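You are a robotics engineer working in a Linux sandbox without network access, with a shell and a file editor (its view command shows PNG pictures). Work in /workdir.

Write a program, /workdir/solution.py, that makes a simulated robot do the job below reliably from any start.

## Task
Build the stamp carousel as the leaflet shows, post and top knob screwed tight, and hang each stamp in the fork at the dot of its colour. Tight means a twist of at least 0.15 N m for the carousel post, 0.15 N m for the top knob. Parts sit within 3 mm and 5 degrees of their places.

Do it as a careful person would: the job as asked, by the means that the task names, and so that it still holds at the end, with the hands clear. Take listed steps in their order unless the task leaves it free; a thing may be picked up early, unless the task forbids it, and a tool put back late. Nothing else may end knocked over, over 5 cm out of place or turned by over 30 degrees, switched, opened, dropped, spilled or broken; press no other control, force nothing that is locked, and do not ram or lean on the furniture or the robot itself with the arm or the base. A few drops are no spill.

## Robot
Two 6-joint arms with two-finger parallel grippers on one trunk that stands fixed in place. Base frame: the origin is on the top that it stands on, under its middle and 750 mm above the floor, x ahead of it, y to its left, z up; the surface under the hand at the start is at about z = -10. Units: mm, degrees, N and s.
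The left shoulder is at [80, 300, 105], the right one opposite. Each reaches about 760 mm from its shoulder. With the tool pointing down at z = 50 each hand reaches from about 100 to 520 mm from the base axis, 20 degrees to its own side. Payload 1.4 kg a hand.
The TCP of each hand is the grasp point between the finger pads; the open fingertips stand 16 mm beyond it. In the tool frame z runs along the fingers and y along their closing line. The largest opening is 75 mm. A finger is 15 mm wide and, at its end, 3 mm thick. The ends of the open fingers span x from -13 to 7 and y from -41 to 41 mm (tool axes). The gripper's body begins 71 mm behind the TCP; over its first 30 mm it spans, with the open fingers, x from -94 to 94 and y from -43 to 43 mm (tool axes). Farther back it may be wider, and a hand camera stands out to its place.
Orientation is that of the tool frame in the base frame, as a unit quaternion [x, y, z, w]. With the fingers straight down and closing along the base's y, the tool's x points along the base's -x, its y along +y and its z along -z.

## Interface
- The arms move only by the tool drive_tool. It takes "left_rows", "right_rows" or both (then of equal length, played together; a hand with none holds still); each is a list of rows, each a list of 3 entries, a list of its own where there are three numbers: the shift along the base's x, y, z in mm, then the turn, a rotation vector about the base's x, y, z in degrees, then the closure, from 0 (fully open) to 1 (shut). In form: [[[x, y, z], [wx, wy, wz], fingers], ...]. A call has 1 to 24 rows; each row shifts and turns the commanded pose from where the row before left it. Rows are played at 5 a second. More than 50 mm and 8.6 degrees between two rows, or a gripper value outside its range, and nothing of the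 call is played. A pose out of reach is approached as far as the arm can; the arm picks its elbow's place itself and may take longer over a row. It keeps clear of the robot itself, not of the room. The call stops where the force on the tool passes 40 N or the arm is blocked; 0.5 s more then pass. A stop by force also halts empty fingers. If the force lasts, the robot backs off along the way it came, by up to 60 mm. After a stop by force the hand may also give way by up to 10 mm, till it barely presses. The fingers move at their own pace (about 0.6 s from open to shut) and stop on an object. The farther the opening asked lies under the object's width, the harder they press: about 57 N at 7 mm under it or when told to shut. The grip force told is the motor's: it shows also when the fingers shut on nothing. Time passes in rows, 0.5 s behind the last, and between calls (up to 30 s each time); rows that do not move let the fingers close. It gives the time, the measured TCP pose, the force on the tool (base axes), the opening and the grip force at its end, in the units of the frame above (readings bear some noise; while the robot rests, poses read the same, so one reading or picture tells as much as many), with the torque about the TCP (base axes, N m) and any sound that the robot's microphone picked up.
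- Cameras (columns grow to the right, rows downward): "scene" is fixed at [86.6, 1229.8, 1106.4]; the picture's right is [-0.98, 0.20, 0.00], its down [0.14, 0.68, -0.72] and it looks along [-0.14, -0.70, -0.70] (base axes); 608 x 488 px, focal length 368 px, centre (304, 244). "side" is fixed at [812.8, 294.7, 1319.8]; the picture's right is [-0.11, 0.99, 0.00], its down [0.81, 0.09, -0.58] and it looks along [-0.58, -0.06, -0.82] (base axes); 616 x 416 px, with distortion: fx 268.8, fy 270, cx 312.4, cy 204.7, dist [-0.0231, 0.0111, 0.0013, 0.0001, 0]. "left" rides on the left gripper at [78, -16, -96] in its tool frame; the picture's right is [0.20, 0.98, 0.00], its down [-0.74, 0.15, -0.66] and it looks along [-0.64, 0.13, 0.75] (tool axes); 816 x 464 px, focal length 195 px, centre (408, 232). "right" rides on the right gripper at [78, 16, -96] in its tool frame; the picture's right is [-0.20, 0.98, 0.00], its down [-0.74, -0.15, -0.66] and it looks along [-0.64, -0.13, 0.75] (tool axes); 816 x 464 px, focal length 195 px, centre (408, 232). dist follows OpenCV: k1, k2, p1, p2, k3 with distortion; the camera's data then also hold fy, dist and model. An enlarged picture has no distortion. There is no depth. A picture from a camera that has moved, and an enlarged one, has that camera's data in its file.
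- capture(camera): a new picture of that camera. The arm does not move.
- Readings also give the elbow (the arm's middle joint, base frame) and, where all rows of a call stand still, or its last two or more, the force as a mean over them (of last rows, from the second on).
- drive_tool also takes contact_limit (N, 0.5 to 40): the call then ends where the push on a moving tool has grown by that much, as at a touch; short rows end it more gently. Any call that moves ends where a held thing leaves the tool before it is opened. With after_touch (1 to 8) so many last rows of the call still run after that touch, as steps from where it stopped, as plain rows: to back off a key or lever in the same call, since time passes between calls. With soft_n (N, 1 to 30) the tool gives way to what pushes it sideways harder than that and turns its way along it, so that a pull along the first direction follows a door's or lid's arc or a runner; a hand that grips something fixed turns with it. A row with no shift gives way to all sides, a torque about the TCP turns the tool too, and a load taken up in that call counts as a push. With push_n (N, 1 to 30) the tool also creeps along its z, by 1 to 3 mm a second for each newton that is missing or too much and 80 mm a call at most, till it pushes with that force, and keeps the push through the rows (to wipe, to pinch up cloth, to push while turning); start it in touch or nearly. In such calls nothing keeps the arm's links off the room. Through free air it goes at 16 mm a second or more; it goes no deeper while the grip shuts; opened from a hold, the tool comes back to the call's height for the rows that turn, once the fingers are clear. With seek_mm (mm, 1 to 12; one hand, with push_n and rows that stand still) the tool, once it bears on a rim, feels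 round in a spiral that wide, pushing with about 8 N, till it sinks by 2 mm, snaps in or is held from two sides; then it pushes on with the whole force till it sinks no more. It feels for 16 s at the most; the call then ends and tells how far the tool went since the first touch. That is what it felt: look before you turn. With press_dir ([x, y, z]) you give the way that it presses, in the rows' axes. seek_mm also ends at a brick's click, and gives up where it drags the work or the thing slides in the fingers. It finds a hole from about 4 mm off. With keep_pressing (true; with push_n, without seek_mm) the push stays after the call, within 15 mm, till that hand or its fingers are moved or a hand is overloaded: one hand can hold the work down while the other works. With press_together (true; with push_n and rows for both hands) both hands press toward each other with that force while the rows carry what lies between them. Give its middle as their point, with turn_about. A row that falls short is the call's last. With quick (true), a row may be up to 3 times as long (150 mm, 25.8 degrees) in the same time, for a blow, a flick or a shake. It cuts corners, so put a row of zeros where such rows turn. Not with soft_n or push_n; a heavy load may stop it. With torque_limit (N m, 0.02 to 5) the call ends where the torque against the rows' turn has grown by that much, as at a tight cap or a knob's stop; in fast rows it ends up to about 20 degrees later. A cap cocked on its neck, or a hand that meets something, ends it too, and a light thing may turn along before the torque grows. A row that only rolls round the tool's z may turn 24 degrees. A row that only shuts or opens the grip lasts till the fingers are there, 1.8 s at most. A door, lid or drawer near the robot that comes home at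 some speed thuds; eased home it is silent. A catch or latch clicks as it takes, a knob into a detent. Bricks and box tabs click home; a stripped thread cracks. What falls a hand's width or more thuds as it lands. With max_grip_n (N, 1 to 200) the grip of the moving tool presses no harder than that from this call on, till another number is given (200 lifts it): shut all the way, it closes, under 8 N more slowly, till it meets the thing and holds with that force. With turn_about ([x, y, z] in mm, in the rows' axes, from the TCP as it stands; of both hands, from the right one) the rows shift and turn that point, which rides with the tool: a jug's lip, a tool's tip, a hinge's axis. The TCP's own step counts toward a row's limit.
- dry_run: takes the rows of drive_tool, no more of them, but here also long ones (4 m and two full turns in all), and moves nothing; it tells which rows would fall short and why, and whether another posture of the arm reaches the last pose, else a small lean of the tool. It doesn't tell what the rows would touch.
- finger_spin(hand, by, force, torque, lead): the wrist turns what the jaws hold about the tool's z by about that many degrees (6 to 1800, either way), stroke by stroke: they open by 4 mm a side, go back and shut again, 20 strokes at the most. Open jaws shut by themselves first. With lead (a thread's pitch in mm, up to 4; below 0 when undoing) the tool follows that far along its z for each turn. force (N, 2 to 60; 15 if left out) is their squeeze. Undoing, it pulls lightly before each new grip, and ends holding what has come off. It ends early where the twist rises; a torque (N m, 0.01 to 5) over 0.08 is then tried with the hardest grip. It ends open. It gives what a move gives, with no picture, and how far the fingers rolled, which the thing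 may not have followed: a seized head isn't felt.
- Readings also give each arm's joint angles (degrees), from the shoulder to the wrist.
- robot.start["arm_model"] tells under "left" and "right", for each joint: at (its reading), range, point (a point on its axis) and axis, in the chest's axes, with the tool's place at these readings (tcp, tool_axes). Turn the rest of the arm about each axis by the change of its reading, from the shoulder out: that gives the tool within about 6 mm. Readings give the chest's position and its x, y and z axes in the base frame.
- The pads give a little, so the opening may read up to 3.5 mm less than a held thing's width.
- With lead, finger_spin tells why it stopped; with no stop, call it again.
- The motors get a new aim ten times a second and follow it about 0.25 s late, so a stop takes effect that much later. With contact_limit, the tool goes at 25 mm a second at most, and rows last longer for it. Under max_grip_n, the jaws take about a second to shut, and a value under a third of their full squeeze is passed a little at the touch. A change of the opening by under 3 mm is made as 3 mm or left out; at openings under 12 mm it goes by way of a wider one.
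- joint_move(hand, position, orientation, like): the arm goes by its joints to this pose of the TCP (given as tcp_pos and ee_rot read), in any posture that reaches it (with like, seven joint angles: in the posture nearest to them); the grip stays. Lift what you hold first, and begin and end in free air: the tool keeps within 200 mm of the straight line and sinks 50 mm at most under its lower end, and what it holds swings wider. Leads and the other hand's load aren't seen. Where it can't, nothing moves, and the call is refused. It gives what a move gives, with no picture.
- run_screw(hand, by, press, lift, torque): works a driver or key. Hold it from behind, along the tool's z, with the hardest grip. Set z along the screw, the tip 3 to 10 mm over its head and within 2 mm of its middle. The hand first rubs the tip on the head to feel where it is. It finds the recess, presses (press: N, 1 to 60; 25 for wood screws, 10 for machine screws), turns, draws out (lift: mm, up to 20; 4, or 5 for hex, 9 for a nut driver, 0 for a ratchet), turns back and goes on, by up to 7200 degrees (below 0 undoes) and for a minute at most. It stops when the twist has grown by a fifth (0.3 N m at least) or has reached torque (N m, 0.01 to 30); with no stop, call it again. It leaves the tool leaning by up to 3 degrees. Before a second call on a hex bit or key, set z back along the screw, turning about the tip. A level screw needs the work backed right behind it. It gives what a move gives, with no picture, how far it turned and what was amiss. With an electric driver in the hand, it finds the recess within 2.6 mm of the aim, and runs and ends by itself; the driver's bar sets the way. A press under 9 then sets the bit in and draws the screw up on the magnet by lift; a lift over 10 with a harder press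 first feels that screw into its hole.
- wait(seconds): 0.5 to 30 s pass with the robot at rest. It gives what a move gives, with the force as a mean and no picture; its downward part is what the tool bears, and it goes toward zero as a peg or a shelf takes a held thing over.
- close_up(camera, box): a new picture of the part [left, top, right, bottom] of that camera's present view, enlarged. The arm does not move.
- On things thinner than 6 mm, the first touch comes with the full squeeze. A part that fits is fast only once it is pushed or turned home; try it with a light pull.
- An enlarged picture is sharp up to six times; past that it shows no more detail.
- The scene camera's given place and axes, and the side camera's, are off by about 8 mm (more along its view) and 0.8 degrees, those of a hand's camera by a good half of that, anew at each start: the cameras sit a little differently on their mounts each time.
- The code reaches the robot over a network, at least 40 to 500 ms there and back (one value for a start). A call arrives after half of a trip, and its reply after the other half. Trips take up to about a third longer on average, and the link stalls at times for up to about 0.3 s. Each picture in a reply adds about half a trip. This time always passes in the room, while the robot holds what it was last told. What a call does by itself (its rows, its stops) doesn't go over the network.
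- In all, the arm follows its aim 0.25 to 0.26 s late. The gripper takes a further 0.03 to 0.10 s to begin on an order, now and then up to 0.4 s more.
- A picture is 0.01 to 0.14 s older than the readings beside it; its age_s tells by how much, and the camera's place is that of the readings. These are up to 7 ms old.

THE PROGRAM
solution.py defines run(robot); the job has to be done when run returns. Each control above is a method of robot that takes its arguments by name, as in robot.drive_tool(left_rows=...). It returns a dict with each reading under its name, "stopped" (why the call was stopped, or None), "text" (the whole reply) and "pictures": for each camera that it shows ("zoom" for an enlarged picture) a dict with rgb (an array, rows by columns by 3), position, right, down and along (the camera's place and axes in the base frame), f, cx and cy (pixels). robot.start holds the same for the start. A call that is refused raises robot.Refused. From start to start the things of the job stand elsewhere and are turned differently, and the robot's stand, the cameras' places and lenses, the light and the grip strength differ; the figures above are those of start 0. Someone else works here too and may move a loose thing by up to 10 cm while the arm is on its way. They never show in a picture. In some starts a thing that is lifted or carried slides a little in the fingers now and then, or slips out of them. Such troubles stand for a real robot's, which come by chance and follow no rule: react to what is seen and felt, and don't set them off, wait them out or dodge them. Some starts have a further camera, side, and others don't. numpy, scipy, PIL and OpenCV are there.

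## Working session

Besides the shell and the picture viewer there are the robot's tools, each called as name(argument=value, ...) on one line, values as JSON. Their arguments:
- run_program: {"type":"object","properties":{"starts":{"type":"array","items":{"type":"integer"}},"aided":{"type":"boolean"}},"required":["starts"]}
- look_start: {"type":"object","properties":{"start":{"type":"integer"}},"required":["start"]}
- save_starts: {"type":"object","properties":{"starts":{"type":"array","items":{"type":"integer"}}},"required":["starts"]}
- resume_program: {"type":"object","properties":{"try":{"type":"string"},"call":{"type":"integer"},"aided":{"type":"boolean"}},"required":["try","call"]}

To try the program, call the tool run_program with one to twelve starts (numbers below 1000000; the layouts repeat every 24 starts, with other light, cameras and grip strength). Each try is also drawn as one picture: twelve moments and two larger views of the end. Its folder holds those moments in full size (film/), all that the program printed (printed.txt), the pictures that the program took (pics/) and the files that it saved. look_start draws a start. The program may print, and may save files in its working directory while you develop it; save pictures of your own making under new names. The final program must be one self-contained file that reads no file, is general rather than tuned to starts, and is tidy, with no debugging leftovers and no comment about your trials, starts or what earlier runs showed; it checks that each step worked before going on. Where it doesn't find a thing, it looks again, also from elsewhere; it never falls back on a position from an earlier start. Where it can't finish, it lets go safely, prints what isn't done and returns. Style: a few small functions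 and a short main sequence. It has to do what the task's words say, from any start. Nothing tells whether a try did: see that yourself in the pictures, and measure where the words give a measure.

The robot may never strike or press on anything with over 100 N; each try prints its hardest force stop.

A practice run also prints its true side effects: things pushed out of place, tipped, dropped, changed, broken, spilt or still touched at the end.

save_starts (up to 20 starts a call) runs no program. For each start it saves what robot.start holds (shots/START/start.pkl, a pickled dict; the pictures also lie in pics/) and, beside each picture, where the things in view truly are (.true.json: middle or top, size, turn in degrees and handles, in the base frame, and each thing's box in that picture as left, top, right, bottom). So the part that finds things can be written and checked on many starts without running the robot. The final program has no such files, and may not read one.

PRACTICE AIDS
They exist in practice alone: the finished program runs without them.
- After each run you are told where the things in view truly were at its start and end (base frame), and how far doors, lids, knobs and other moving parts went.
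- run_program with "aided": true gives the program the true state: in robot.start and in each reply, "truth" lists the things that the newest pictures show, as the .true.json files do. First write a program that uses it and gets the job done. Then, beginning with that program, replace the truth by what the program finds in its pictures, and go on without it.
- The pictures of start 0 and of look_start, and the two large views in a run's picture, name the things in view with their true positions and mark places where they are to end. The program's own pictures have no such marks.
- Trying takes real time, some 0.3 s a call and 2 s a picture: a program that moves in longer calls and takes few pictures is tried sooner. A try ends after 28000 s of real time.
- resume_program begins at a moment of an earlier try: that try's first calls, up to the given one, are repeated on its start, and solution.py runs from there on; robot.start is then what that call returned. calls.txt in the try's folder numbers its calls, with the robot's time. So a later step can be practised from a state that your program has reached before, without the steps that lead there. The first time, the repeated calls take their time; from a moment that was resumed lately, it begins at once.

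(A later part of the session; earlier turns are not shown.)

```bash
cd /workdir && ls . src dev runs && cat src/10_geom.py src/30_view.py
```

```text
.:
__pycache__
dev
lay.py
mk.sh
mont.py
pics
plan.py
runs
shots
solution.py
src
start0

dev:
a1.pkl
a1.py
a2.py
a3.py
a4.py
e1.py
e2.py
e3.py
e4.py
e5.py
kin0.py
lib0.py
show.py
truth.py
v0.py

runs:
003_start0
004_start0
007_start25
007_start4
007_start53
008_start53
009_start17
009_start3
010_start53

src:
10_geom.py
30_view.py
"""Builds the stamp carousel and hangs the stamps, guided by the hand cameras.

Poses are 4x4 matrices in a frame like the base frame, but with the desk top at z = 0.
A part's own frame has its origin in the middle of its underside and z along its axis.
Lengths are in mm and angles in degrees.
"""
import cv2
import numpy as np
from scipy import ndimage
from scipy.optimize import least_squares
from scipy.spatial.transform import Rotation

EX, EY, EZ = np.eye(3)


class Trouble(Exception):
    """A step did not work out."""


# ---------------------------------------------------------------- geometry

def unit(v):
    return v / (np.linalg.norm(v, axis=-1, keepdims=True) + 1e-12)


def norm(v):
    return np.linalg.norm(v, axis=-1)


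def rot(vector):
    return cv2.Rodrigues(np.radians(np.asarray(vector, float)))[0]


def rotvec(matrix):
    return np.degrees(cv2.Rodrigues(np.ascontiguousarray(matrix[:3, :3]))[0].ravel())


def pose(position=(0, 0, 0), turn=(0, 0, 0)):
    T = np.eye(4)
    T[:3, :3], T[:3, 3] = rot(turn), position
    return T


def inv(T):
    return np.linalg.inv(T)


def apply(T, points):
    return np.asarray(points) @ T[:3, :3].T + T[:3, 3]


def nudged(T, twist):
    """T shifted by twist[:3] and turned about its own origin by twist[3:]."""
    out = T.copy()
    out[:3, 3] += twist[:3]
    if len(twist) > 3:
        out[:3, :3] = rot(twist[3:]) @ T[:3, :3]
    return out


def twist_between(A, B):
    return np.r_[B[:3, 3] - A[:3, 3], rotvec(B[:3, :3] @ A[:3, :3].T)]


def lean(T):
    return np.degrees(np.arccos(np.clip(T[2, 2], -1, 1)))


def heading(angle):
    a = np.radians(angle)
    return np.stack([np.cos(a), np.sin(a), 0 * a], -1)


def bearing(v):
    return np.degrees(np.arctan2(v[1], v[0]))


def wrap(angle):
    return (angle + 180) % 360 - 180


def segments(corners, step):
    """Points along a polyline, with its direction at each."""
    corners = np.asarray(corners, float)
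    points, along = [], []
    for a, b in zip(corners, corners[1:]):
        n = max(1, int(norm(b - a) / step))
        points.append(a + np.outer((np.arange(n) + .5) / n, b - a))
        along.append(np.tile(unit(b - a), (n, 1)))
    return np.vstack(points), np.vstack(along)


def circle(centre, radius, step):
    angles = np.linspace(0, 360, max(12, int(6.3 * radius / step)), endpoint=False)
    return centre + radius * heading(angles), heading(angles + 90)


def joined(edges):
    return tuple(np.vstack(column) for column in zip(*edges))


# ---------------------------------------------------------------- pictures

class View:
    """A picture from a hand camera, with the arm's state when it was taken."""

    def __init__(self, picture, arm):
        self.rgb, self.f = picture["rgb"], picture["f"]
        self.centre = np.array([picture["cx"], picture["cy"]]) - .5
        self.arm, self.state, self.gap = arm, (arm.motors, arm.play), arm.gap
        self.smooth = cv2.GaussianBlur(self.rgb.astype(np.float32), (0, 0), 1.0)
        self.locate()

    def locate(self):
        """Places the camera by the arm's present calibration, and masks the hand."""
        self.tool = self.arm.tool_at(*self.state)
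        self.T = self.tool @ self.arm.camera
        self.free = np.pad(np.ones(np.array(self.rgb.shape[:2]) - 6, np.uint8), 3)
        for block in hand_blocks(self.gap):
            outline = self.project(apply(self.tool, block)).clip(-3e4, 3e4).astype(np.int32)
            cv2.fillConvexPoly(self.free, cv2.convexHull(outline), 0)

    def project(self, points):
        v = (points - self.T[:3, 3]) @ self.T[:3, :3]
        return self.centre + self.f * v[..., :2] / np.maximum(v[..., 2:], 1)

    def scale(self, point):
        """Pixels to the millimetre at a point."""
        return self.f / max((point - self.T[:3, 3]) @ self.T[:3, 2], 1)

    def shows(self, points):
        return sample(self.free, self.project(points)) > 0

    def trace(self, points, along):
        """Where edge points fall in the picture, and their normals there."""
        uv = self.project(points)
        return uv, unit(self.project(points + .1 * along) - uv)[:, ::-1] * [1, -1]

    def match(self, uv, normal, reach):
        """How far along its normal each point's best edge lies, and how clear that is."""
        k = np.arange(-reach - 1, reach + 1.01, .5)
        line = uv[:, None] + k[:, None] * normal[:, None]
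        aside = normal[:, None, ::-1] * [1, -1]
        colour = sum(sample(self.smooth, line + a * aside) for a in (-2, 0, 2)) / 3
        slope = norm(colour[:, 2:] - colour[:, :-2]) / (colour.mean((1, 2))[:, None] + 25)
        a, b, c = slope[:, :-2], slope[:, 1:-1], slope[:, 2:]
        merit = b * (b >= a) * (b >= c) * np.exp(-(k[2:-2] / reach) ** 2)
        best = np.arange(len(uv)), merit.argmax(1)
        a, b, c = a[best], b[best], c[best]
        offset = k[2:-2][best[1]] + .5 * np.clip(.5 * (a - c) / (a - 2 * b + c - 1e-9), -1, 1)
        return offset, np.clip(b / .03, 0, 1) ** 2 * (merit[best] > 0)


def sample(image, uv):
    """The image's values at pixel positions; zero outside it."""
    flat = np.clip(uv, -9, 3e4).reshape(-1, 2).astype(np.float32)
    grid = np.resize(flat, (-(-len(flat) // 256), 256, 2))
    out = cv2.remap(image, grid, None, cv2.INTER_LINEAR)
    return out.reshape((-1,) + image.shape[2:])[:len(flat)].reshape(uv.shape[:-1] + image.shape[2:])
```

```bash
cd /workdir && cat dev/lib0.py dev/v0.py dev/truth.py mk.sh mont.py
```

```text
import numpy as np, cv2, pickle, time
from scipy.spatial.transform import Rotation as Rot
np.set_printoptions(precision=2,suppress=True,linewidth=250)
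def rot(v): return Rot.from_rotvec(np.asarray(v,float),degrees=True).as_matrix()
def rotvec(R): return Rot.from_matrix(R).as_rotvec(degrees=True)
def unit(v): v=np.asarray(v,float); return v/np.linalg.norm(v)
LO=np.array([-148,-88,2,-88,2,-118.]);HI=np.array([173,118,175,88,178,118.])
R0=np.array([[0,0,1],[0,1,0],[-1,0,0.]])
def fk(side,q):
    """side +1 left"""
    A=rot([0,0,-side*q[0]]); p=np.array([60,300.*side,105])+A@[20,0,0]; P=[p]
    A=A@rot([0,q[1],0]); p=p+A@[0,0,264]; P.append(p)
    A=A@rot([0,q[2]-90,0]); p=p+A@[245,0,60]; P.append(p)
    A=A@rot([0,q[3],0]); p=p+A@[74,0,0]; P.append(p)
    A=A@rot([0,0,side*(q[4]-90)]); p=p+A@[166.3,0,0]
    R=A@rot([-side*q[5],0,0])@R0
    return p+44*R[:,0],R,P
def ik(side,p,R):
    w=p-44*R[:,0]-166.3*R[:,2]-[60,300*side,105]
    a=np.degrees(np.arctan2(w[1],w[0])); A=rot([0,0,a]); z=A.T@R[:,2]
    yaw=np.degrees(np.arcsin(np.clip(z[1],-1,1))); pitch=np.arctan2(-z[2],z[0])
    r=np.hypot(*w[:2])-20-74*np.cos(pitch); h=w[2]+74*np.sin(pitch); L=np.hypot(245,60)
    c=(r*r+h*h-264**2-L*L)/(2*264*L)
    if abs(c)>1: return None
    e=np.arccos(c); q2=np.degrees(np.arctan2(r,h)-np.arctan2(L*np.sin(e),264+L*np.cos(e))); q3=np.degrees(e+np.arctan2(60,245))
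    pitch=np.degrees(pitch)
    M=(A@rot([0,pitch,0])@rot([0,0,yaw])).T@R@R0.T
    return np.array([-side*a,q2,q3,pitch+90-q2-q3,90+side*yaw,-side*np.degrees(np.arctan2(M[2,1],M[1,1]))])
def toolR(yaw,pitch,roll=0):
    """heading yaw, pitch 90 = straight down"""
    return rot([0,0,yaw])@rot([0,pitch,0])@R0@rot([0,0,roll])
LOG=[]
class Arm:
    def __init__(s,robot,name):
        s.robot=robot;s.name=name;s.side=1 if name=='left' else -1;s.read(robot.start);s.cp,s.cR=s.p.copy(),s.R.copy();s.grip=1-s.gap/75
    def read(s,r):
        n=s.name;s.r=r;s.p=np.array(r[n+'_tcp_pos']);s.R=Rot.from_quat(r[n+'_ee_rot']).as_matrix();s.q=np.array(r[n+'_joint angles'])[[0,1,3,4,5,6]]
        s.gap=r[n+'_finger_gap'];s.F=np.array(r[n+'_wrist_force']);s.T=np.array(r[n+'_wrist_torque']);return r
    def extra(s):
        keep=[l for l in s.r['text'].split('\n') if not l.startswith(('left_','right_','chest','clock','left joints allow','right joints allow'))]
        return ' | '.join(keep)
    def play(s,poses,grip=None,**kw):
        if grip is not None:s.grip=grip
        for i in range(0,len(poses),24):
            rows=[]
            for p,R in poses[i:i+24]:
                rows.append([(p-s.cp).tolist(),rotvec(R@s.cR.T).tolist(),float(np.clip(s.grip,0,1))]);s.cp,s.cR=p,R
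            s.read(s.robot.drive_tool(**{s.name+'_rows':rows},**kw))
            if s.r['stopped']:break
        print(s.name,'t',s.r['clock'],'cmd',s.cp,'err',s.p-s.cp,rotvec(s.R@s.cR.T),'F',s.F,'T',s.T,'gap',s.gap,s.r['stopped'] or '',s.extra(),file=open('log.txt','a'))
    def jmove(s,q,step=1,**kw):
        q0=ik(s.side,s.cp,s.cR);q=np.array(q,float)
        for n in range(1,200):
            ps=[fk(s.side,q0+(q-q0)*i/n)[:2] for i in range(n+1)]
            if all(np.linalg.norm(a[0]-b[0])<35*step and np.linalg.norm(rotvec(a[1]@b[1].T))<7*step for a,b in zip(ps,ps[1:])):break
        s.play(ps[1:],**kw)
    def go(s,p,R,**kw):
        q=ik(s.side,np.array(p,float),R); assert q is not None and (q>LO).all() and (q<HI).all(),q
        s.jmove(q,**kw)
    def line(s,p,R=None,mm=25,**kw):
        p=np.array(p,float);R=s.cR if R is None else R;w=rotvec(R@s.cR.T)
        n=int(max(np.linalg.norm(p-s.cp)/mm,np.linalg.norm(w)/7))+1
        s.play([(s.cp+(p-s.cp)*i/n,rot(w*i/n)@s.cR) for i in range(1,n+1)],**kw)
    def shot(s,tag,box=None,cam=None):
        cam=cam or s.name
        r=s.robot.capture(camera=cam) if box is None else s.robot.close_up(camera=cam,box=[int(b) for b in box])
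        pic=dict(list(r['pictures'].values())[0]);pic.update(tag=tag,cam=cam,p=s.p,R=s.R,q=s.q,gap=s.gap,truth=r.get('truth'),side=s.side,keys=list(r.keys()))
        LOG.append(pic);return pic
    def zoom(s,tag,X,z=6):
        sy=-16 if s.side>0 else 16
        C=s.p+s.R@[78,sy,-96];M=s.R@np.array([[.2*s.side,.98,0],[-.74,.15*s.side,-.66],[-.64,.13*s.side,.75]]).T
        v=M.T@(np.array(X)-C);u=np.array([408,232])+195.4*v[:2]/v[2];h=np.array([408,232])/z
        u=np.clip(u,h,np.array([816,464])-h)
        return s.shot(tag,[*(u-h),*(u+h)])
def save(): pickle.dump(LOG,open('log.pkl','wb'))
import sys;sys.path.insert(0,'/workdir/dev');sys.path.insert(0,'/workdir')
from lib0 import *
from mont import mont
import glob
from scipy.optimize import least_squares
def load(n): return pickle.load(open(sorted(glob.glob(f'/workdir/runs/{n}*'))[-1]+'/log.pkl','rb'))
class View:
    def __init__(s,pic):
        s.pic=pic;s.rgb=pic['rgb'];s.f=pic['f'];s.c=np.array([pic['cx'],pic['cy']])-0.5;s.C=np.array(pic['position'],float)
        s.K=Rot.from_matrix(np.array([pic['right'],pic['down'],pic['along']]).T).as_matrix()
        s.img=cv2.GaussianBlur(np.log(s.rgb.astype(np.float32)+12),(0,0),1.0)
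    def proj(s,X):
        v=(np.asarray(X)-s.C)@s.K;return s.c+s.f*v[...,:2]/np.maximum(v[...,2:],1)
    def at(s,uv,img=None):
        uv=np.asarray(uv,np.float32);return cv2.remap(s.img if img is None else img,uv[...,0],uv[...,1],cv2.INTER_LINEAR,borderMode=cv2.BORDER_REPLICATE)
    def inside(s,uv,m=3): return (uv[...,0]>m)&(uv[...,1]>m)&(uv[...,0]<s.rgb.shape[1]-m)&(uv[...,1]<s.rgb.shape[0]-m)
    def match(s,P,T,w):
        u=s.proj(P);t=s.proj(P+.1*T)-u;t/=np.linalg.norm(t,axis=1)[:,None]+1e-9;n=t[:,::-1]*[1,-1]
        k=np.arange(-w-1,w+1.01,.5);U=u[:,None]+k[:,None]*n[:,None]
        S=sum(s.at(U+a*t[:,None]) for a in(-1.5,0,1.5))/3
        G=np.linalg.norm(S[:,2:]-S[:,:-2],axis=2);k=k[1:-1]
        pk=(G[:,1:-1]>=G[:,2:])&(G[:,1:-1]>=G[:,:-2])
        sc=G[:,1:-1]*pk*np.exp(-(k[1:-1]/w)**2);i=sc.argmax(1)+1;r=np.arange(len(P))
        a,b,c=G[r,i-1],G[r,i],G[r,i+1];d=k[i]+.5*np.clip(.5*(a-c)/(a-2*b+c-1e-9),-1,1)
        wt=np.clip(b/.04,0,1)**2*(sc.max(1)>0)*s.inside(u)
        return u+d[:,None]*n,n,wt
    def draw(s,P,im=None,col=(0,255,0)):
        im=s.rgb[:,:,::-1].copy() if im is None else im
        for u in s.proj(P):
            if s.inside(u,1): im[int(u[1]+.5),int(u[0]+.5)]=col
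        return im
def circle(c,r,n=24,a=None):
    a=np.linspace(0,2*np.pi,n,endpoint=False) if a is None else a
    return np.array(c)+r*np.c_[np.cos(a),np.sin(a),0*a],np.c_[-np.sin(a),np.cos(a),0*a]
def seg(a,b,n=5):
    a,b=np.array(a,float),np.array(b,float);return a+(b-a)*((np.arange(n)+.5)/n)[:,None],np.tile(unit(b-a),(n,1))
def cat(E): return np.vstack([e[0] for e in E]),np.vstack([e[1] for e in E])
import json,glob,os
def truth(s):
    T={}
    for f in glob.glob(f'/workdir/shots/{s}/pics/*.true.json'):
        for t in json.load(open(f))['things']:
            if 'size' in t and t['centre'][2]>-50: T[t['name']]=t
    return T
def starts(): return sorted(int(x) for x in os.listdir('/workdir/shots') if os.path.exists(f'/workdir/shots/{x}/start.pkl'))
#!/bin/bash
cd /workdir; cat "$@" > solution.py; python3 -m py_compile solution.py
import sys,cv2,numpy as np
def mont(ims,out,cols=2,w=760,labels=None):
    r=[]
    for i,im in enumerate(ims):
        if isinstance(im,str): lab=im.split('/')[-1]; im=cv2.imread(im)
        else: lab=labels[i] if labels else str(i)
        s=w/max(im.shape[1],im.shape[0]*1.0); im=cv2.resize(im,None,fx=s,fy=s,interpolation=cv2.INTER_AREA if s<1 else cv2.INTER_CUBIC)
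        cv2.putText(im,lab,(3,14),0,0.45,(0,255,255),1); r.append(im)
    rows=[]
    for i in range(0,len(r),cols):
        h=max(x.shape[0] for x in r[i:i+cols]); row=np.zeros((h,w*cols+2,3),np.uint8)
        for j,x in enumerate(r[i:i+cols]): row[:x.shape[0],j*w:j*w+x.shape[1]]=x
        rows.append(row)
    cv2.imwrite(out,np.vstack(rows))
if __name__=='__main__':
    mont(sys.argv[4:],sys.argv[1],int(sys.argv[2]),int(sys.argv[3]))
```

```bash
cd /workdir && cat dev/a1.py dev/a3.py dev/a4.py
```

```text
from v0 import *
DOT=np.array([[150,45,45],[40,60,140],[35,100,55],[190,145,30],[95,50,120],[200,195,175],[190,85,35],[45,45,45]],float)
A8=np.radians(45*np.arange(8));D8=np.c_[np.cos(A8),np.sin(A8),0*A8]
def wheel_edges(C,g):
    E=[circle(d*43,g[0],16) for d in D8]
    for d in D8:
        t=np.array([-d[1],d[0],0])
        if (C-d*63)@d<0:E.append(seg(d*g[1]-4*t,d*g[1]+4*t,4))
        for sg in(1,-1):
            if (C-sg*5*t)@t*sg>0:E.append(seg(d*66+sg*g[2]*t,d*80+sg*g[2]*t,5))
    P,T=circle([0,0,g[3]],g[4],32);k=circle([0,0,0],1,32)[0]@C<13;E.append((P[k],T[k]))
    E.append(circle([0,0,g[3]],g[5],12))
    return cat(E)
def init(v,p,R):
    ref=np.log(DOT+12)-np.log(np.array([130,130,130.])+12);best=None
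    g=np.arange(-36,37,2.5);S=np.stack(np.meshgrid(g,g,[-12,0,12]),-1).reshape(-1,3)
    for yaw in(-6,0,6):
        M=rot([0,0,yaw])@R
        off=np.array([[5,0,0],[-5,0,0],[0,5,0],[0,-5,0]])
        a=v.at(v.proj(p+S[:,None]+((D8*43)[:,None]+off).reshape(-1,3)@M.T)).reshape(len(S),8,4,3);b=v.at(v.proj(p+S[:,None]+(D8*56)@M.T))
        c=np.minimum(np.linalg.norm(a-b[:,:,None]-ref[:,None],axis=3),1).mean((1,2));i=c.argmin()
        if best is None or c[i]<best[0]:best=(c[i],p+S[i],M)
    return best
def fit(v,p,R,g):
    for w in(8,5,3,2,2):
        C=R.T@(v.C-p);P,T=wheel_edges(C,g);u,n,wt=v.match(P@R.T+p,T@R.T,w)
        f=lambda x:np.sqrt(wt)*((v.proj(P@(rot(x[3:])@R).T+p+x[:3])-u)*n).sum(1)
        o=least_squares(f,np.zeros(6),loss='cauchy',f_scale=w/6);p=p+o.x[:3];R=rot(o.x[3:])@R
    return p,R,(C,u,n,wt),((abs(o.fun)<.5)&(wt>.5)).mean()
if __name__=='__main__':
    g=np.array([8,63,5.25,16,13,4.3]);out={}
    for run in('007_start4','007_start25','007_start53'):
        L=load(run);res=[]
        t=[t for l in L for t in l['truth'] if t['name']=='stamp wheel'][0]
        for l in L:
            v=View(l);c,p,R=init(v,np.array(t['centre'])-[0,0,6.5],rot([0,0,t['yaw']-90]))
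            p,R,m,ok=fit(v,p,R,g)
            if ok>.6:res.append((v,p,R,m))
        N=len(res)
        from scipy.sparse import lil_matrix
        def F(x): return np.concatenate([np.sqrt(m[3])*((v.proj(wheel_edges(m[0],x[:6])[0]@(rot(x[9+6*i:12+6*i])@R).T+p+x[6+6*i:9+6*i])-m[1])*m[2]).sum(1) for i,(v,p,R,m) in enumerate(res)])
        ns=[len(r[3][3]) for r in res];J=lil_matrix((sum(ns),6+6*N));J[:,:6]=1
        for i in range(N):J[sum(ns[:i]):sum(ns[:i+1]),6+6*i:12+6*i]=1
        o=least_squares(F,np.r_[g,np.zeros(6*N)],jac_sparsity=J,loss='cauchy',f_scale=.4,max_nfev=25);g=o.x[:6];print(run,N,g,np.median(abs(o.fun)))
        D=[]
        for i,(v,p,R,m) in enumerate(res):
            p,R,m,ok=fit(v,p+o.x[6+6*i:9+6*i],rot(o.x[9+6*i:12+6*i])@R,g)
            D.append(dict({k:x for k,x in v.pic.items() if k not in('rgb','truth')},C=v.C,K=v.K,wp=p,wR=R,ok=ok))
        out[run]=(t,D)
    pickle.dump(out,open('/workdir/dev/a1.pkl','wb'))
from v0 import *
def frames(side,q):
    p,R,P=fk(side,q);A=rot([0,0,-side*q[0]]);y=A[:,1];B=A@rot([0,q[1]+q[2]+q[3]-90,0])
    ax=np.array([[0,0,-side],y,y,y,side*B[:,2],-side*R[:,2]]);pt=np.array([[60,300*side,105],*P,P[3]])
    return p,R,pt,ax
def prep(d):
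    q=ik(d['side'],d['p'],d['R']);p,R,pt,ax=frames(d['side'],q);d['qq']=q
    d['J']=np.vstack([np.cross(ax,p-pt).T*np.pi/180,ax.T])
    M=[(1.3,(pt[1]+pt[2])/2,2),(1.0,(pt[2]+pt[3])/2,3),(.45,pt[4],4),(.9,p-44*R[:,0]-110*R[:,2],5),(.2,p-80*R[:,2],6)]
    d['tau']=np.array([sum(np.cross(c-pt[i],[0,0,-9.81*m])@ax[i]/1000 for m,c,n in M if i<n) for i in range(6)])
def resid(d,x,terms,W,WR):
    i=0;dq=np.zeros(6);tw=np.zeros(6);cam=np.zeros(6)
    for t in terms:
        n=SZ[t];a=x[i:i+n];i+=n
        if t=='off':dq+=a
        if t=='sag':dq[1:5]+=a*d['tau'][1:5]*[.2,.2,1,1]
        if t=='gain':dq+=a*np.radians(d['qq']-[40,0,100,60,90,0])
        if t=='base':tw+=np.r_[a[:3]*4+np.cross(np.radians(a[3:]),d['p']-[60,300*d['side'],0]),a[3:]]
        if t=='play':dq+=a*d['sg']
        if t=='gplay':dq[4:]+=a*np.tanh(d['tau'][4:]/[.03,.01])
        if t=='cam':cam=a*[4,4,4,1,1,1]
        if t=='sin6':dq[5]+=a[0]*np.sin(np.radians(d['qq'][5]))+a[1]*np.cos(np.radians(d['qq'][5]))
        if t=='len':
            P=fk(d['side'],d['qq'])[2];tw[:3]+=2*(a[0]*unit(P[1]-P[0])+a[1]*unit(P[2]-P[1])+a[2]*unit(P[3]-P[2]))
    tw+=d['J']@dq;E=rot(tw[3:]);C=d['p']+tw[:3]+E@(d['C']-d['p']+d['R']@cam[:3]);E=E@rot(d['R']@cam[3:])
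    wp=C+E@(d['wp']-d['C']);wR=E@d['wR']
    return np.r_[wp-W,rotvec(wR@WR.T)*3]
SZ=dict(off=6,sag=4,gain=6,base=6,cam=6,sin6=2,len=3,play=6,gplay=2)
if __name__=='__main__':
 for run,(t,D) in pickle.load(open('/workdir/dev/a1.pkl','rb')).items():
    W=np.array(t['centre'])-[0,0,5.5];WR=rot([0,0,t['yaw']-90])
    for a,b in zip(D,D[1:]):b['sg']=np.clip((b['q']-a['q'])/2,-1,1) if a['side']==b['side'] else None
    D=[d for d in D if d['ok']>.7 and d.get('sg') is not None]
    for d in D:prep(d)
    for side in(1,-1):
      DD=[d for d in D if d['side']==side]
      for terms in(['off','cam','sag','play','gplay'],['off','cam','sag','play','gplay','base'],['off','cam','sag','base','gain','len','sin6','play','gplay']):
        n=sum(SZ[k] for k in terms)
        f=lambda x:np.r_[np.concatenate([resid(d,x,terms,W+x[-3:],WR) for d in DD]),x[:-3]*.15,x[-3:]]
        o=least_squares(f,np.zeros(n+3),method='lm');r=o.fun[:6*len(DD)].reshape(-1,6)
        print(run[4:],side,len(terms),'rms',r.std(0)/[1,1,1,3,3,3],o.x[:-3].round(1) if len(terms)==6 else '')
from v0 import *
from truth import starts
def poly(g,gap):
    E=[]
    for s in(1,-1):
        c=np.array([[g[0],g[9],-5],[g[1],0,16],[g[2],0,16],[g[2],g[3],16],[g[4],g[5],g[6]],[g[7],g[8],-22]])
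        c[:,1]=(c[:,1]+gap/2)*s
        E+=[seg(c[i],c[i+1],n) for i,n in enumerate((10,4,2,8,10))]
    return cat(E)
g=np.array([-25,-4,6,2.5,6,6,0,6,14,0.]);V=[]
def add(pic,p,R,gap,key):
    v=View(pic);v.img=cv2.GaussianBlur(v.rgb.astype(np.float32),(0,0),.8)/90;v.C=R.T@(v.C-p);v.K=R.T@v.K;v.pic=None;V.append((v,gap,key))
n=0
for s in starts():
    d=pickle.load(open(f'/workdir/shots/{s}/start.pkl','rb'))
    for h in('left','right'): add(d['pictures'][h],np.array(d[h+'_tcp_pos']),Rot.from_quat(d[h+'_ee_rot']).as_matrix(),75,n);n+=1
print('nominal',np.mean([v.C for v,_,k in V[::2]],0),np.mean([v.C for v,_,k in V[1::2]],0),np.mean([v.K.T for v,_,k in V[::2]],0).round(4).tolist(),np.mean([rotvec(v.K) for v,_,k in V[::2]],0),np.mean([rotvec(v.K) for v,_,k in V[1::2]],0),np.std([v.C for v,_,k in V[::2]],0))
for l in load('008')[12:14]:add(l,l['p'],l['R'],l['gap'],n)
n+=1;X=np.zeros((n,6))
for v,gap,k in V:
    P,T=poly(g,gap);u=v.proj(P);t=v.proj(P+T)-u;t/=np.linalg.norm(t,axis=1)[:,None];nn=t[:,::-1]*[1,-1]*np.repeat([1,-1],len(P)//2)[:,None]*v.f/195*1.5
    a=np.arange(-9,9.1,1);S=np.stack(np.meshgrid(a,a,np.arange(-12,13,2)),-1).reshape(-1,3)@v.K.T
    U=v.proj(P+S[:,None]);sc=np.abs(np.clip((v.at(U+nn)-v.at(U-nn)).mean(2),-.3,.3).mean(1));X[k,:3]=S[sc.argmax()]
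from scipy.sparse import lil_matrix
for w in(3,2,2,1.5):
    M=[]
    for v,gap,k in V:
        P,T=poly(g,gap);M.append(v.match(P@rot(X[k,3:]).T+X[k,:3],T,w*(3 if v.f>300 else 1)))
    def F(x):
        X=x[10:].reshape(-1,6);Ps={gap:poly(x[:10],gap)[0] for gap in(75,53)}
        return np.r_[np.concatenate([(4 if v.f>300 else 1)*np.sqrt(m[2])*((v.proj(Ps[gap]@rot(X[k,3:]).T+X[k,:3])-m[0])*m[1]).sum(1)/.3 for (v,gap,k),m in zip(V,M)]),(X/[3,3,3,.3,.3,.3]).ravel()]
    J=lil_matrix((68*len(V)+6*n,10+6*n));J[:68*len(V),:10]=1
    for i,(v,gap,k) in enumerate(V):J[68*i:68*i+68,10+6*k:16+6*k]=1
    for i in range(6*n):J[68*len(V)+i,10+i]=1
    o=least_squares(F,np.r_[g,X.ravel()],jac_sparsity=J,loss='soft_l1',max_nfev=30,x_scale='jac');g=o.x[:10];X=o.x[10:].reshape(-1,6)
    print(g,np.median(abs(o.fun))*.3,X.mean(0),X.std(0),X[-1])
print(np.std([X[k,:3]@v.K for v,_,k in V],0))
v,gap,k=V[-2];cv2.imwrite('/workdir/pics/m.png',v.draw(poly(g,gap)[0]@rot(X[k,3:]).T+X[k,:3]))
```

```bash
cd /workdir && ls pics runs/010_start53 runs/010_start53/pics runs/004_start0/pics && cat shots/0/pics/000_scene.true.json | head -c 5000; cat runs/009_start3/log.txt | head -20
```

```text
pics:
m.png
plan0.png
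plan1.png

runs/004_start0/pics:
000_left.json
000_left.png
000_right.json
000_right.png
000_scene.json
000_scene.png
000_side.json
000_side.png
002_zoom.json
002_zoom.png
003_zoom.json
003_zoom.png
004_zoom.json
004_zoom.png
051_left.json
051_left.png
052_zoom.json
052_zoom.png
053_zoom.json
053_zoom.png
054_zoom.json
054_zoom.png
055_zoom.json
055_zoom.png
056_zoom.json
056_zoom.png
059_left.json
059_left.png
060_zoom.json
060_zoom.png
061_zoom.json
061_zoom.png
062_zoom.json
062_zoom.png
064_left.json
064_left.png
065_zoom.json
065_zoom.png
066_zoom.json
066_zoom.png
069_left.json
069_left.png
070_zoom.json
070_zoom.png
071_zoom.json
071_zoom.png
075_left.json
075_left.png
076_zoom.json
076_zoom.png
077_zoom.json
077_zoom.png
078_zoom.json
078_zoom.png
079_zoom.json
079_zoom.png
081_left.json
081_left.png
082_zoom.json
082_zoom.png

runs/010_start53:
calls.txt
film
film.png
log.pkl
log.txt
pics
printed.txt
solution.py

runs/010_start53/pics:
000_left.json
000_left.png
000_right.json
000_right.png
000_scene.json
000_scene.png
000_side.json
000_side.png
002_zoom.json
002_zoom.png
003_zoom.json
003_zoom.png
004_zoom.json
004_zoom.png
005_zoom.json
005_zoom.png
007_zoom.json
007_zoom.png
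008_zoom.json
008_zoom.png
011_zoom.json
011_zoom.png
015_zoom.json
015_zoom.png
016_zoom.json
016_zoom.png
017_zoom.json
017_zoom.png
018_zoom.json
018_zoom.png
019_zoom.json
019_zoom.png
022_zoom.json
022_zoom.png
023_zoom.json
023_zoom.png
024_zoom.json
024_zoom.png
025_zoom.json
025_zoom.png
026_zoom.json
026_zoom.png
027_zoom.json
027_zoom.png
033_zoom.json
033_zoom.png
034_zoom.json
034_zoom.png
035_zoom.json
035_zoom.png
036_zoom.json
036_zoom.png
{"time_s": 0.0, "things": [{"name": "carousel foot", "centre": [300.0, 230.0, 4.0], "size": [120.0, 120.0, 28.0], "yaw": -134.0, "tilt": 0, "foot_top_z": [-10.0, 18.0], "box": [182, 271, 214, 297]}, {"name": "brass collar", "centre": [396.0, 276.0, -4.0], "size": [24.0, 24.0, 11.0], "yaw": 67.0, "tilt": 0, "foot_top_z": [-10.0, 1.0], "box": [168, 294, 175, 300]}, {"name": "red urgent stamp", "centre": [132.0, -27.0, 26.0], "size": [40.0, 23.0, 60.0], "yaw": -108.0, "tilt": 19, "foot_top_z": [-10.0, 62.0], "box": [231, 222, 239, 237]}, {"name": "blue copy stamp", "centre": [209.0, 176.0, 20.0], "size": [40.0, 23.0, 60.0], "yaw": 16.0, "tilt": 0, "foot_top_z": [-10.0, 50.0], "box": [215, 259, 226, 274]}, {"name": "green paid stamp", "centre": [147.0, -95.0, 1.0], "size": [40.0, 23.0, 60.0], "yaw": 121.0, "tilt": 88, "foot_top_z": [-11.0, 14.0], "box": [223, 219, 238, 230]}, {"name": "yellow draft stamp", "centre": [145.0, 152.0, 28.0], "size": [40.0, 23.0, 60.0], "yaw": -140.0, "tilt": 0, "foot_top_z": [-2.0, 58.0]}, {"name": "purple filed stamp", "centre": [126.0, 57.0, 28.0], "size": [40.0, 23.0, 60.0], "yaw": -140.0, "tilt": 0, "foot_top_z": [-2.0, 58.0], "box": [235, 235, 244, 246]}, {"name": "white sent stamp", "centre": [284.0, 25.0, 28.0], "size": [40.0, 23.0, 60.0], "yaw": -124.0, "tilt": 0, "foot_top_z": [-2.0, 58.0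], "box": [196, 236, 206, 249]}, {"name": "orange void stamp", "centre": [73.0, 77.0, 28.0], "size": [40.0, 23.0, 60.0], "yaw": -80.0, "tilt": 0, "foot_top_z": [-2.0, 58.0], "box": [248, 236, 255, 251]}, {"name": "black checked stamp", "centre": [280.0, 99.0, 20.0], "size": [40.0, 23.0, 60.0], "yaw": -71.0, "tilt": 0, "foot_top_z": [-10.0, 50.0], "box": [197, 249, 207, 263]}, {"name": "stamp wheel", "centre": [558.0, 337.0, 8.0], "size": [177.0, 177.0, 19.0], "yaw": -140.0, "tilt": 0, "foot_top_z": [-2.0, 17.0], "box": [96, 297, 150, 339]}, {"name": "nylon spacer", "centre": [423.0, 578.0, -5.0], "size": [22.0, 22.0, 9.0], "yaw": -167.0, "tilt": 0, "foot_top_z": [-10.0, 0.0], "box": [154, 369, 162, 377]}, {"name": "carousel post", "centre": [517.0, 150.0, -1.0], "size": [26.0, 26.0, 101.0], "yaw": 77.0, "tilt": 97, "foot_top_z": [-23.0, 21.0]}, {"name": "top knob", "centre": [455.0, 474.0, 3.0], "size": [30.0, 30.0, 25.0], "yaw": 128.0, "tilt": 0, "foot_top_z": [-10.0, 15.0], "box": [144, 339, 155, 349]}, {"name": "carousel parts board", "centre": [527.0, 346.0, 0.0], "size": [230.0, 270.0, 19.0], "yaw": -140.0, "tilt": 0, "foot_top_z": [-10.0, 9.0], "box": [82, 288, 183, 364]}, {"name": "carousel leaflet", "centre": [522.0, -26.0, 123.0], "size": [420.0, 193.0, 265.0], "yaw": -140.0, "tilt": 0, "foot_top_z": [-10.0, 256.0], "box": [62, 169, 195, 288]}]}left t 1.6 cmd [300. 200. 100.] err [-0.8  0.1  0.9] [-0.04  1.75 -0.28] F [ 6.  -2.2  3. ] T [-0.02  0.05 -0.07] gap 75.0  
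left t 2.6 cmd [293.05 198.77  99.99] err [2.05 2.83 1.01] [ 0.31 -1.02  0.48] F [-5.6  2.5 -2.1] T [ 0.04 -0.12  0.04] gap 75.0  
left t 4.9 cmd [304.18 202.85 108.96] err [-8.28  0.15 -8.46] [0.45 3.1  0.63] F [-1.6 -0.7 -3.6] T [-0.05  0.08  0.07] gap 75.0  
left t 6.3 cmd [309.09 189.05 103.4 ] err [ 0.11  1.05 -3.1 ] [0.67 1.58 0.99] F [ 6.5 -2.5  2.3] T [0.01 0.1  0.08] gap 75.0  
left t 7.3 cmd [287.7  208.23 107.9 ] err [ 8.1  -4.73 -3.3 ] [-1.21 -0.61 -0.86] F [ 7.3 -1.3  2.3] T [-0.12 -0.04 -0.05] gap 75.0  
left t 8.7 cmd [294.33 204.9  113.5 ] err [-0.73 -0.1  -8.3 ] [1.43 0.76 0.5 ] F [ 0.8 -2.1 -3. ] T [ 0.07 -0.1   0.08] gap 75.0  
left t 10.2 cmd [301.95 193.31  87.49] err [1.05 3.29 6.01] [ 0.34 -0.5  -0.47] F [ 2.3 -0.4  3.5] T [ 0.11  0.01 -0.07] gap 75.0  
left t 11.6 cmd [290.47 205.72  91.79] err [ 5.93 -0.72  2.61] [ 0.07 -1.92 -1.61] F [-0.3 -1.4  1.8] T [ 0.06 -0.1  -0.1 ] gap 75.0  
left t 13.0 cmd [298.9  202.12 102.91] err [-2.8   1.68 -2.11] [-0.99 -0.01  0.54] F [-7.   3.7 -3.7] T [-0.11 -0.01 -0.02] gap 75.0  
left t 15.2 cmd [323.5  203.91  97.09] err [-7.9  -0.61  1.01] [-0.55  1.04 -1.11] F [-5.6  0.7 -2. ] T [ 0.    0.1  -0.04] gap 75.0  
left t 17.7 cmd [307.3  200.12 114.64] err [ -1.     3.48 -10.94] [ 0.6   1.49 -0.08] F [-1.4  2.2 -4.9] T [-0.05 -0.04 -0.04] gap 75.0  
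left t 18.7 cmd [294.58 221.09 105.58] err [ 5.92 -7.09 -1.58] [-1.02 -0.32  1.1 ] F [ 7.3 -3.5  2.6] T [-0.1  -0.04  0.05] gap 75.0  
left t 20.1 cmd [308.71 186.89  97.66] err [1.59 4.51 3.64] [ 0.95 -0.09 -0.53] F [3.9 1.1 2.3] T [ 0.15  0.03 -0.05] gap 75.0  
left t 22.4 cmd [303.76 199.04  87.6 ] err [ 6.54 -2.84  6.8 ] [-0.68 -2.27  1.06] F [ 0.1 -0.1  2.7] T [-0.01 -0.06  0.06] gap 75.0  
left t 24.7 cmd [312.73 200.1   98.58] err [-1.43  1.3  -3.38] [ 0.84 -0.27 -1.57] F [-6.3  1.1 -3.4] T [ 0.05 -0.08 -0.08] gap 75.0  
left t 26.2 cmd [320.76 201.37 110.58] err [ -4.26   0.53 -11.28] [0.79 2.45 0.89] F [-1.2 -0.9 -4.6] T [-0.02 -0.03  0.06] gap 75.0  
left t 27.6 cmd [302.12 209.59  92.2 ] err [ 7.08 -2.29  2.8 ] [-1.26 -1.24 -0.45] F [3.5 0.  2. ] T [-0.09 -0.06 -0.1 ] gap 75.0  
left t 28.6 cmd [310.21 201.75 101.42] err [-2.91  1.25 -2.92] [-0.35  1.78  1.68] F [ 5.  -0.5  0.4] T [-0.06  0.09  0.07] gap 75.0  
left t 29.7 cmd [289.6  206.53 101.73] err [ 7.9  -1.03 -1.63] [ 1.13 -1.03 -0.98] F [ 5.9 -3.1  2.3] T [ 0.04 -0.1  -0.03] gap 75.0  
left t 31.1 cmd [301.24 207.53  97.88] err [-3.04  1.57  2.52] [-1.01  0.33 -0.57] F [-3.6  3.4 -0.7] T [-0.06  0.04 -0.06] gap 75.0  
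```

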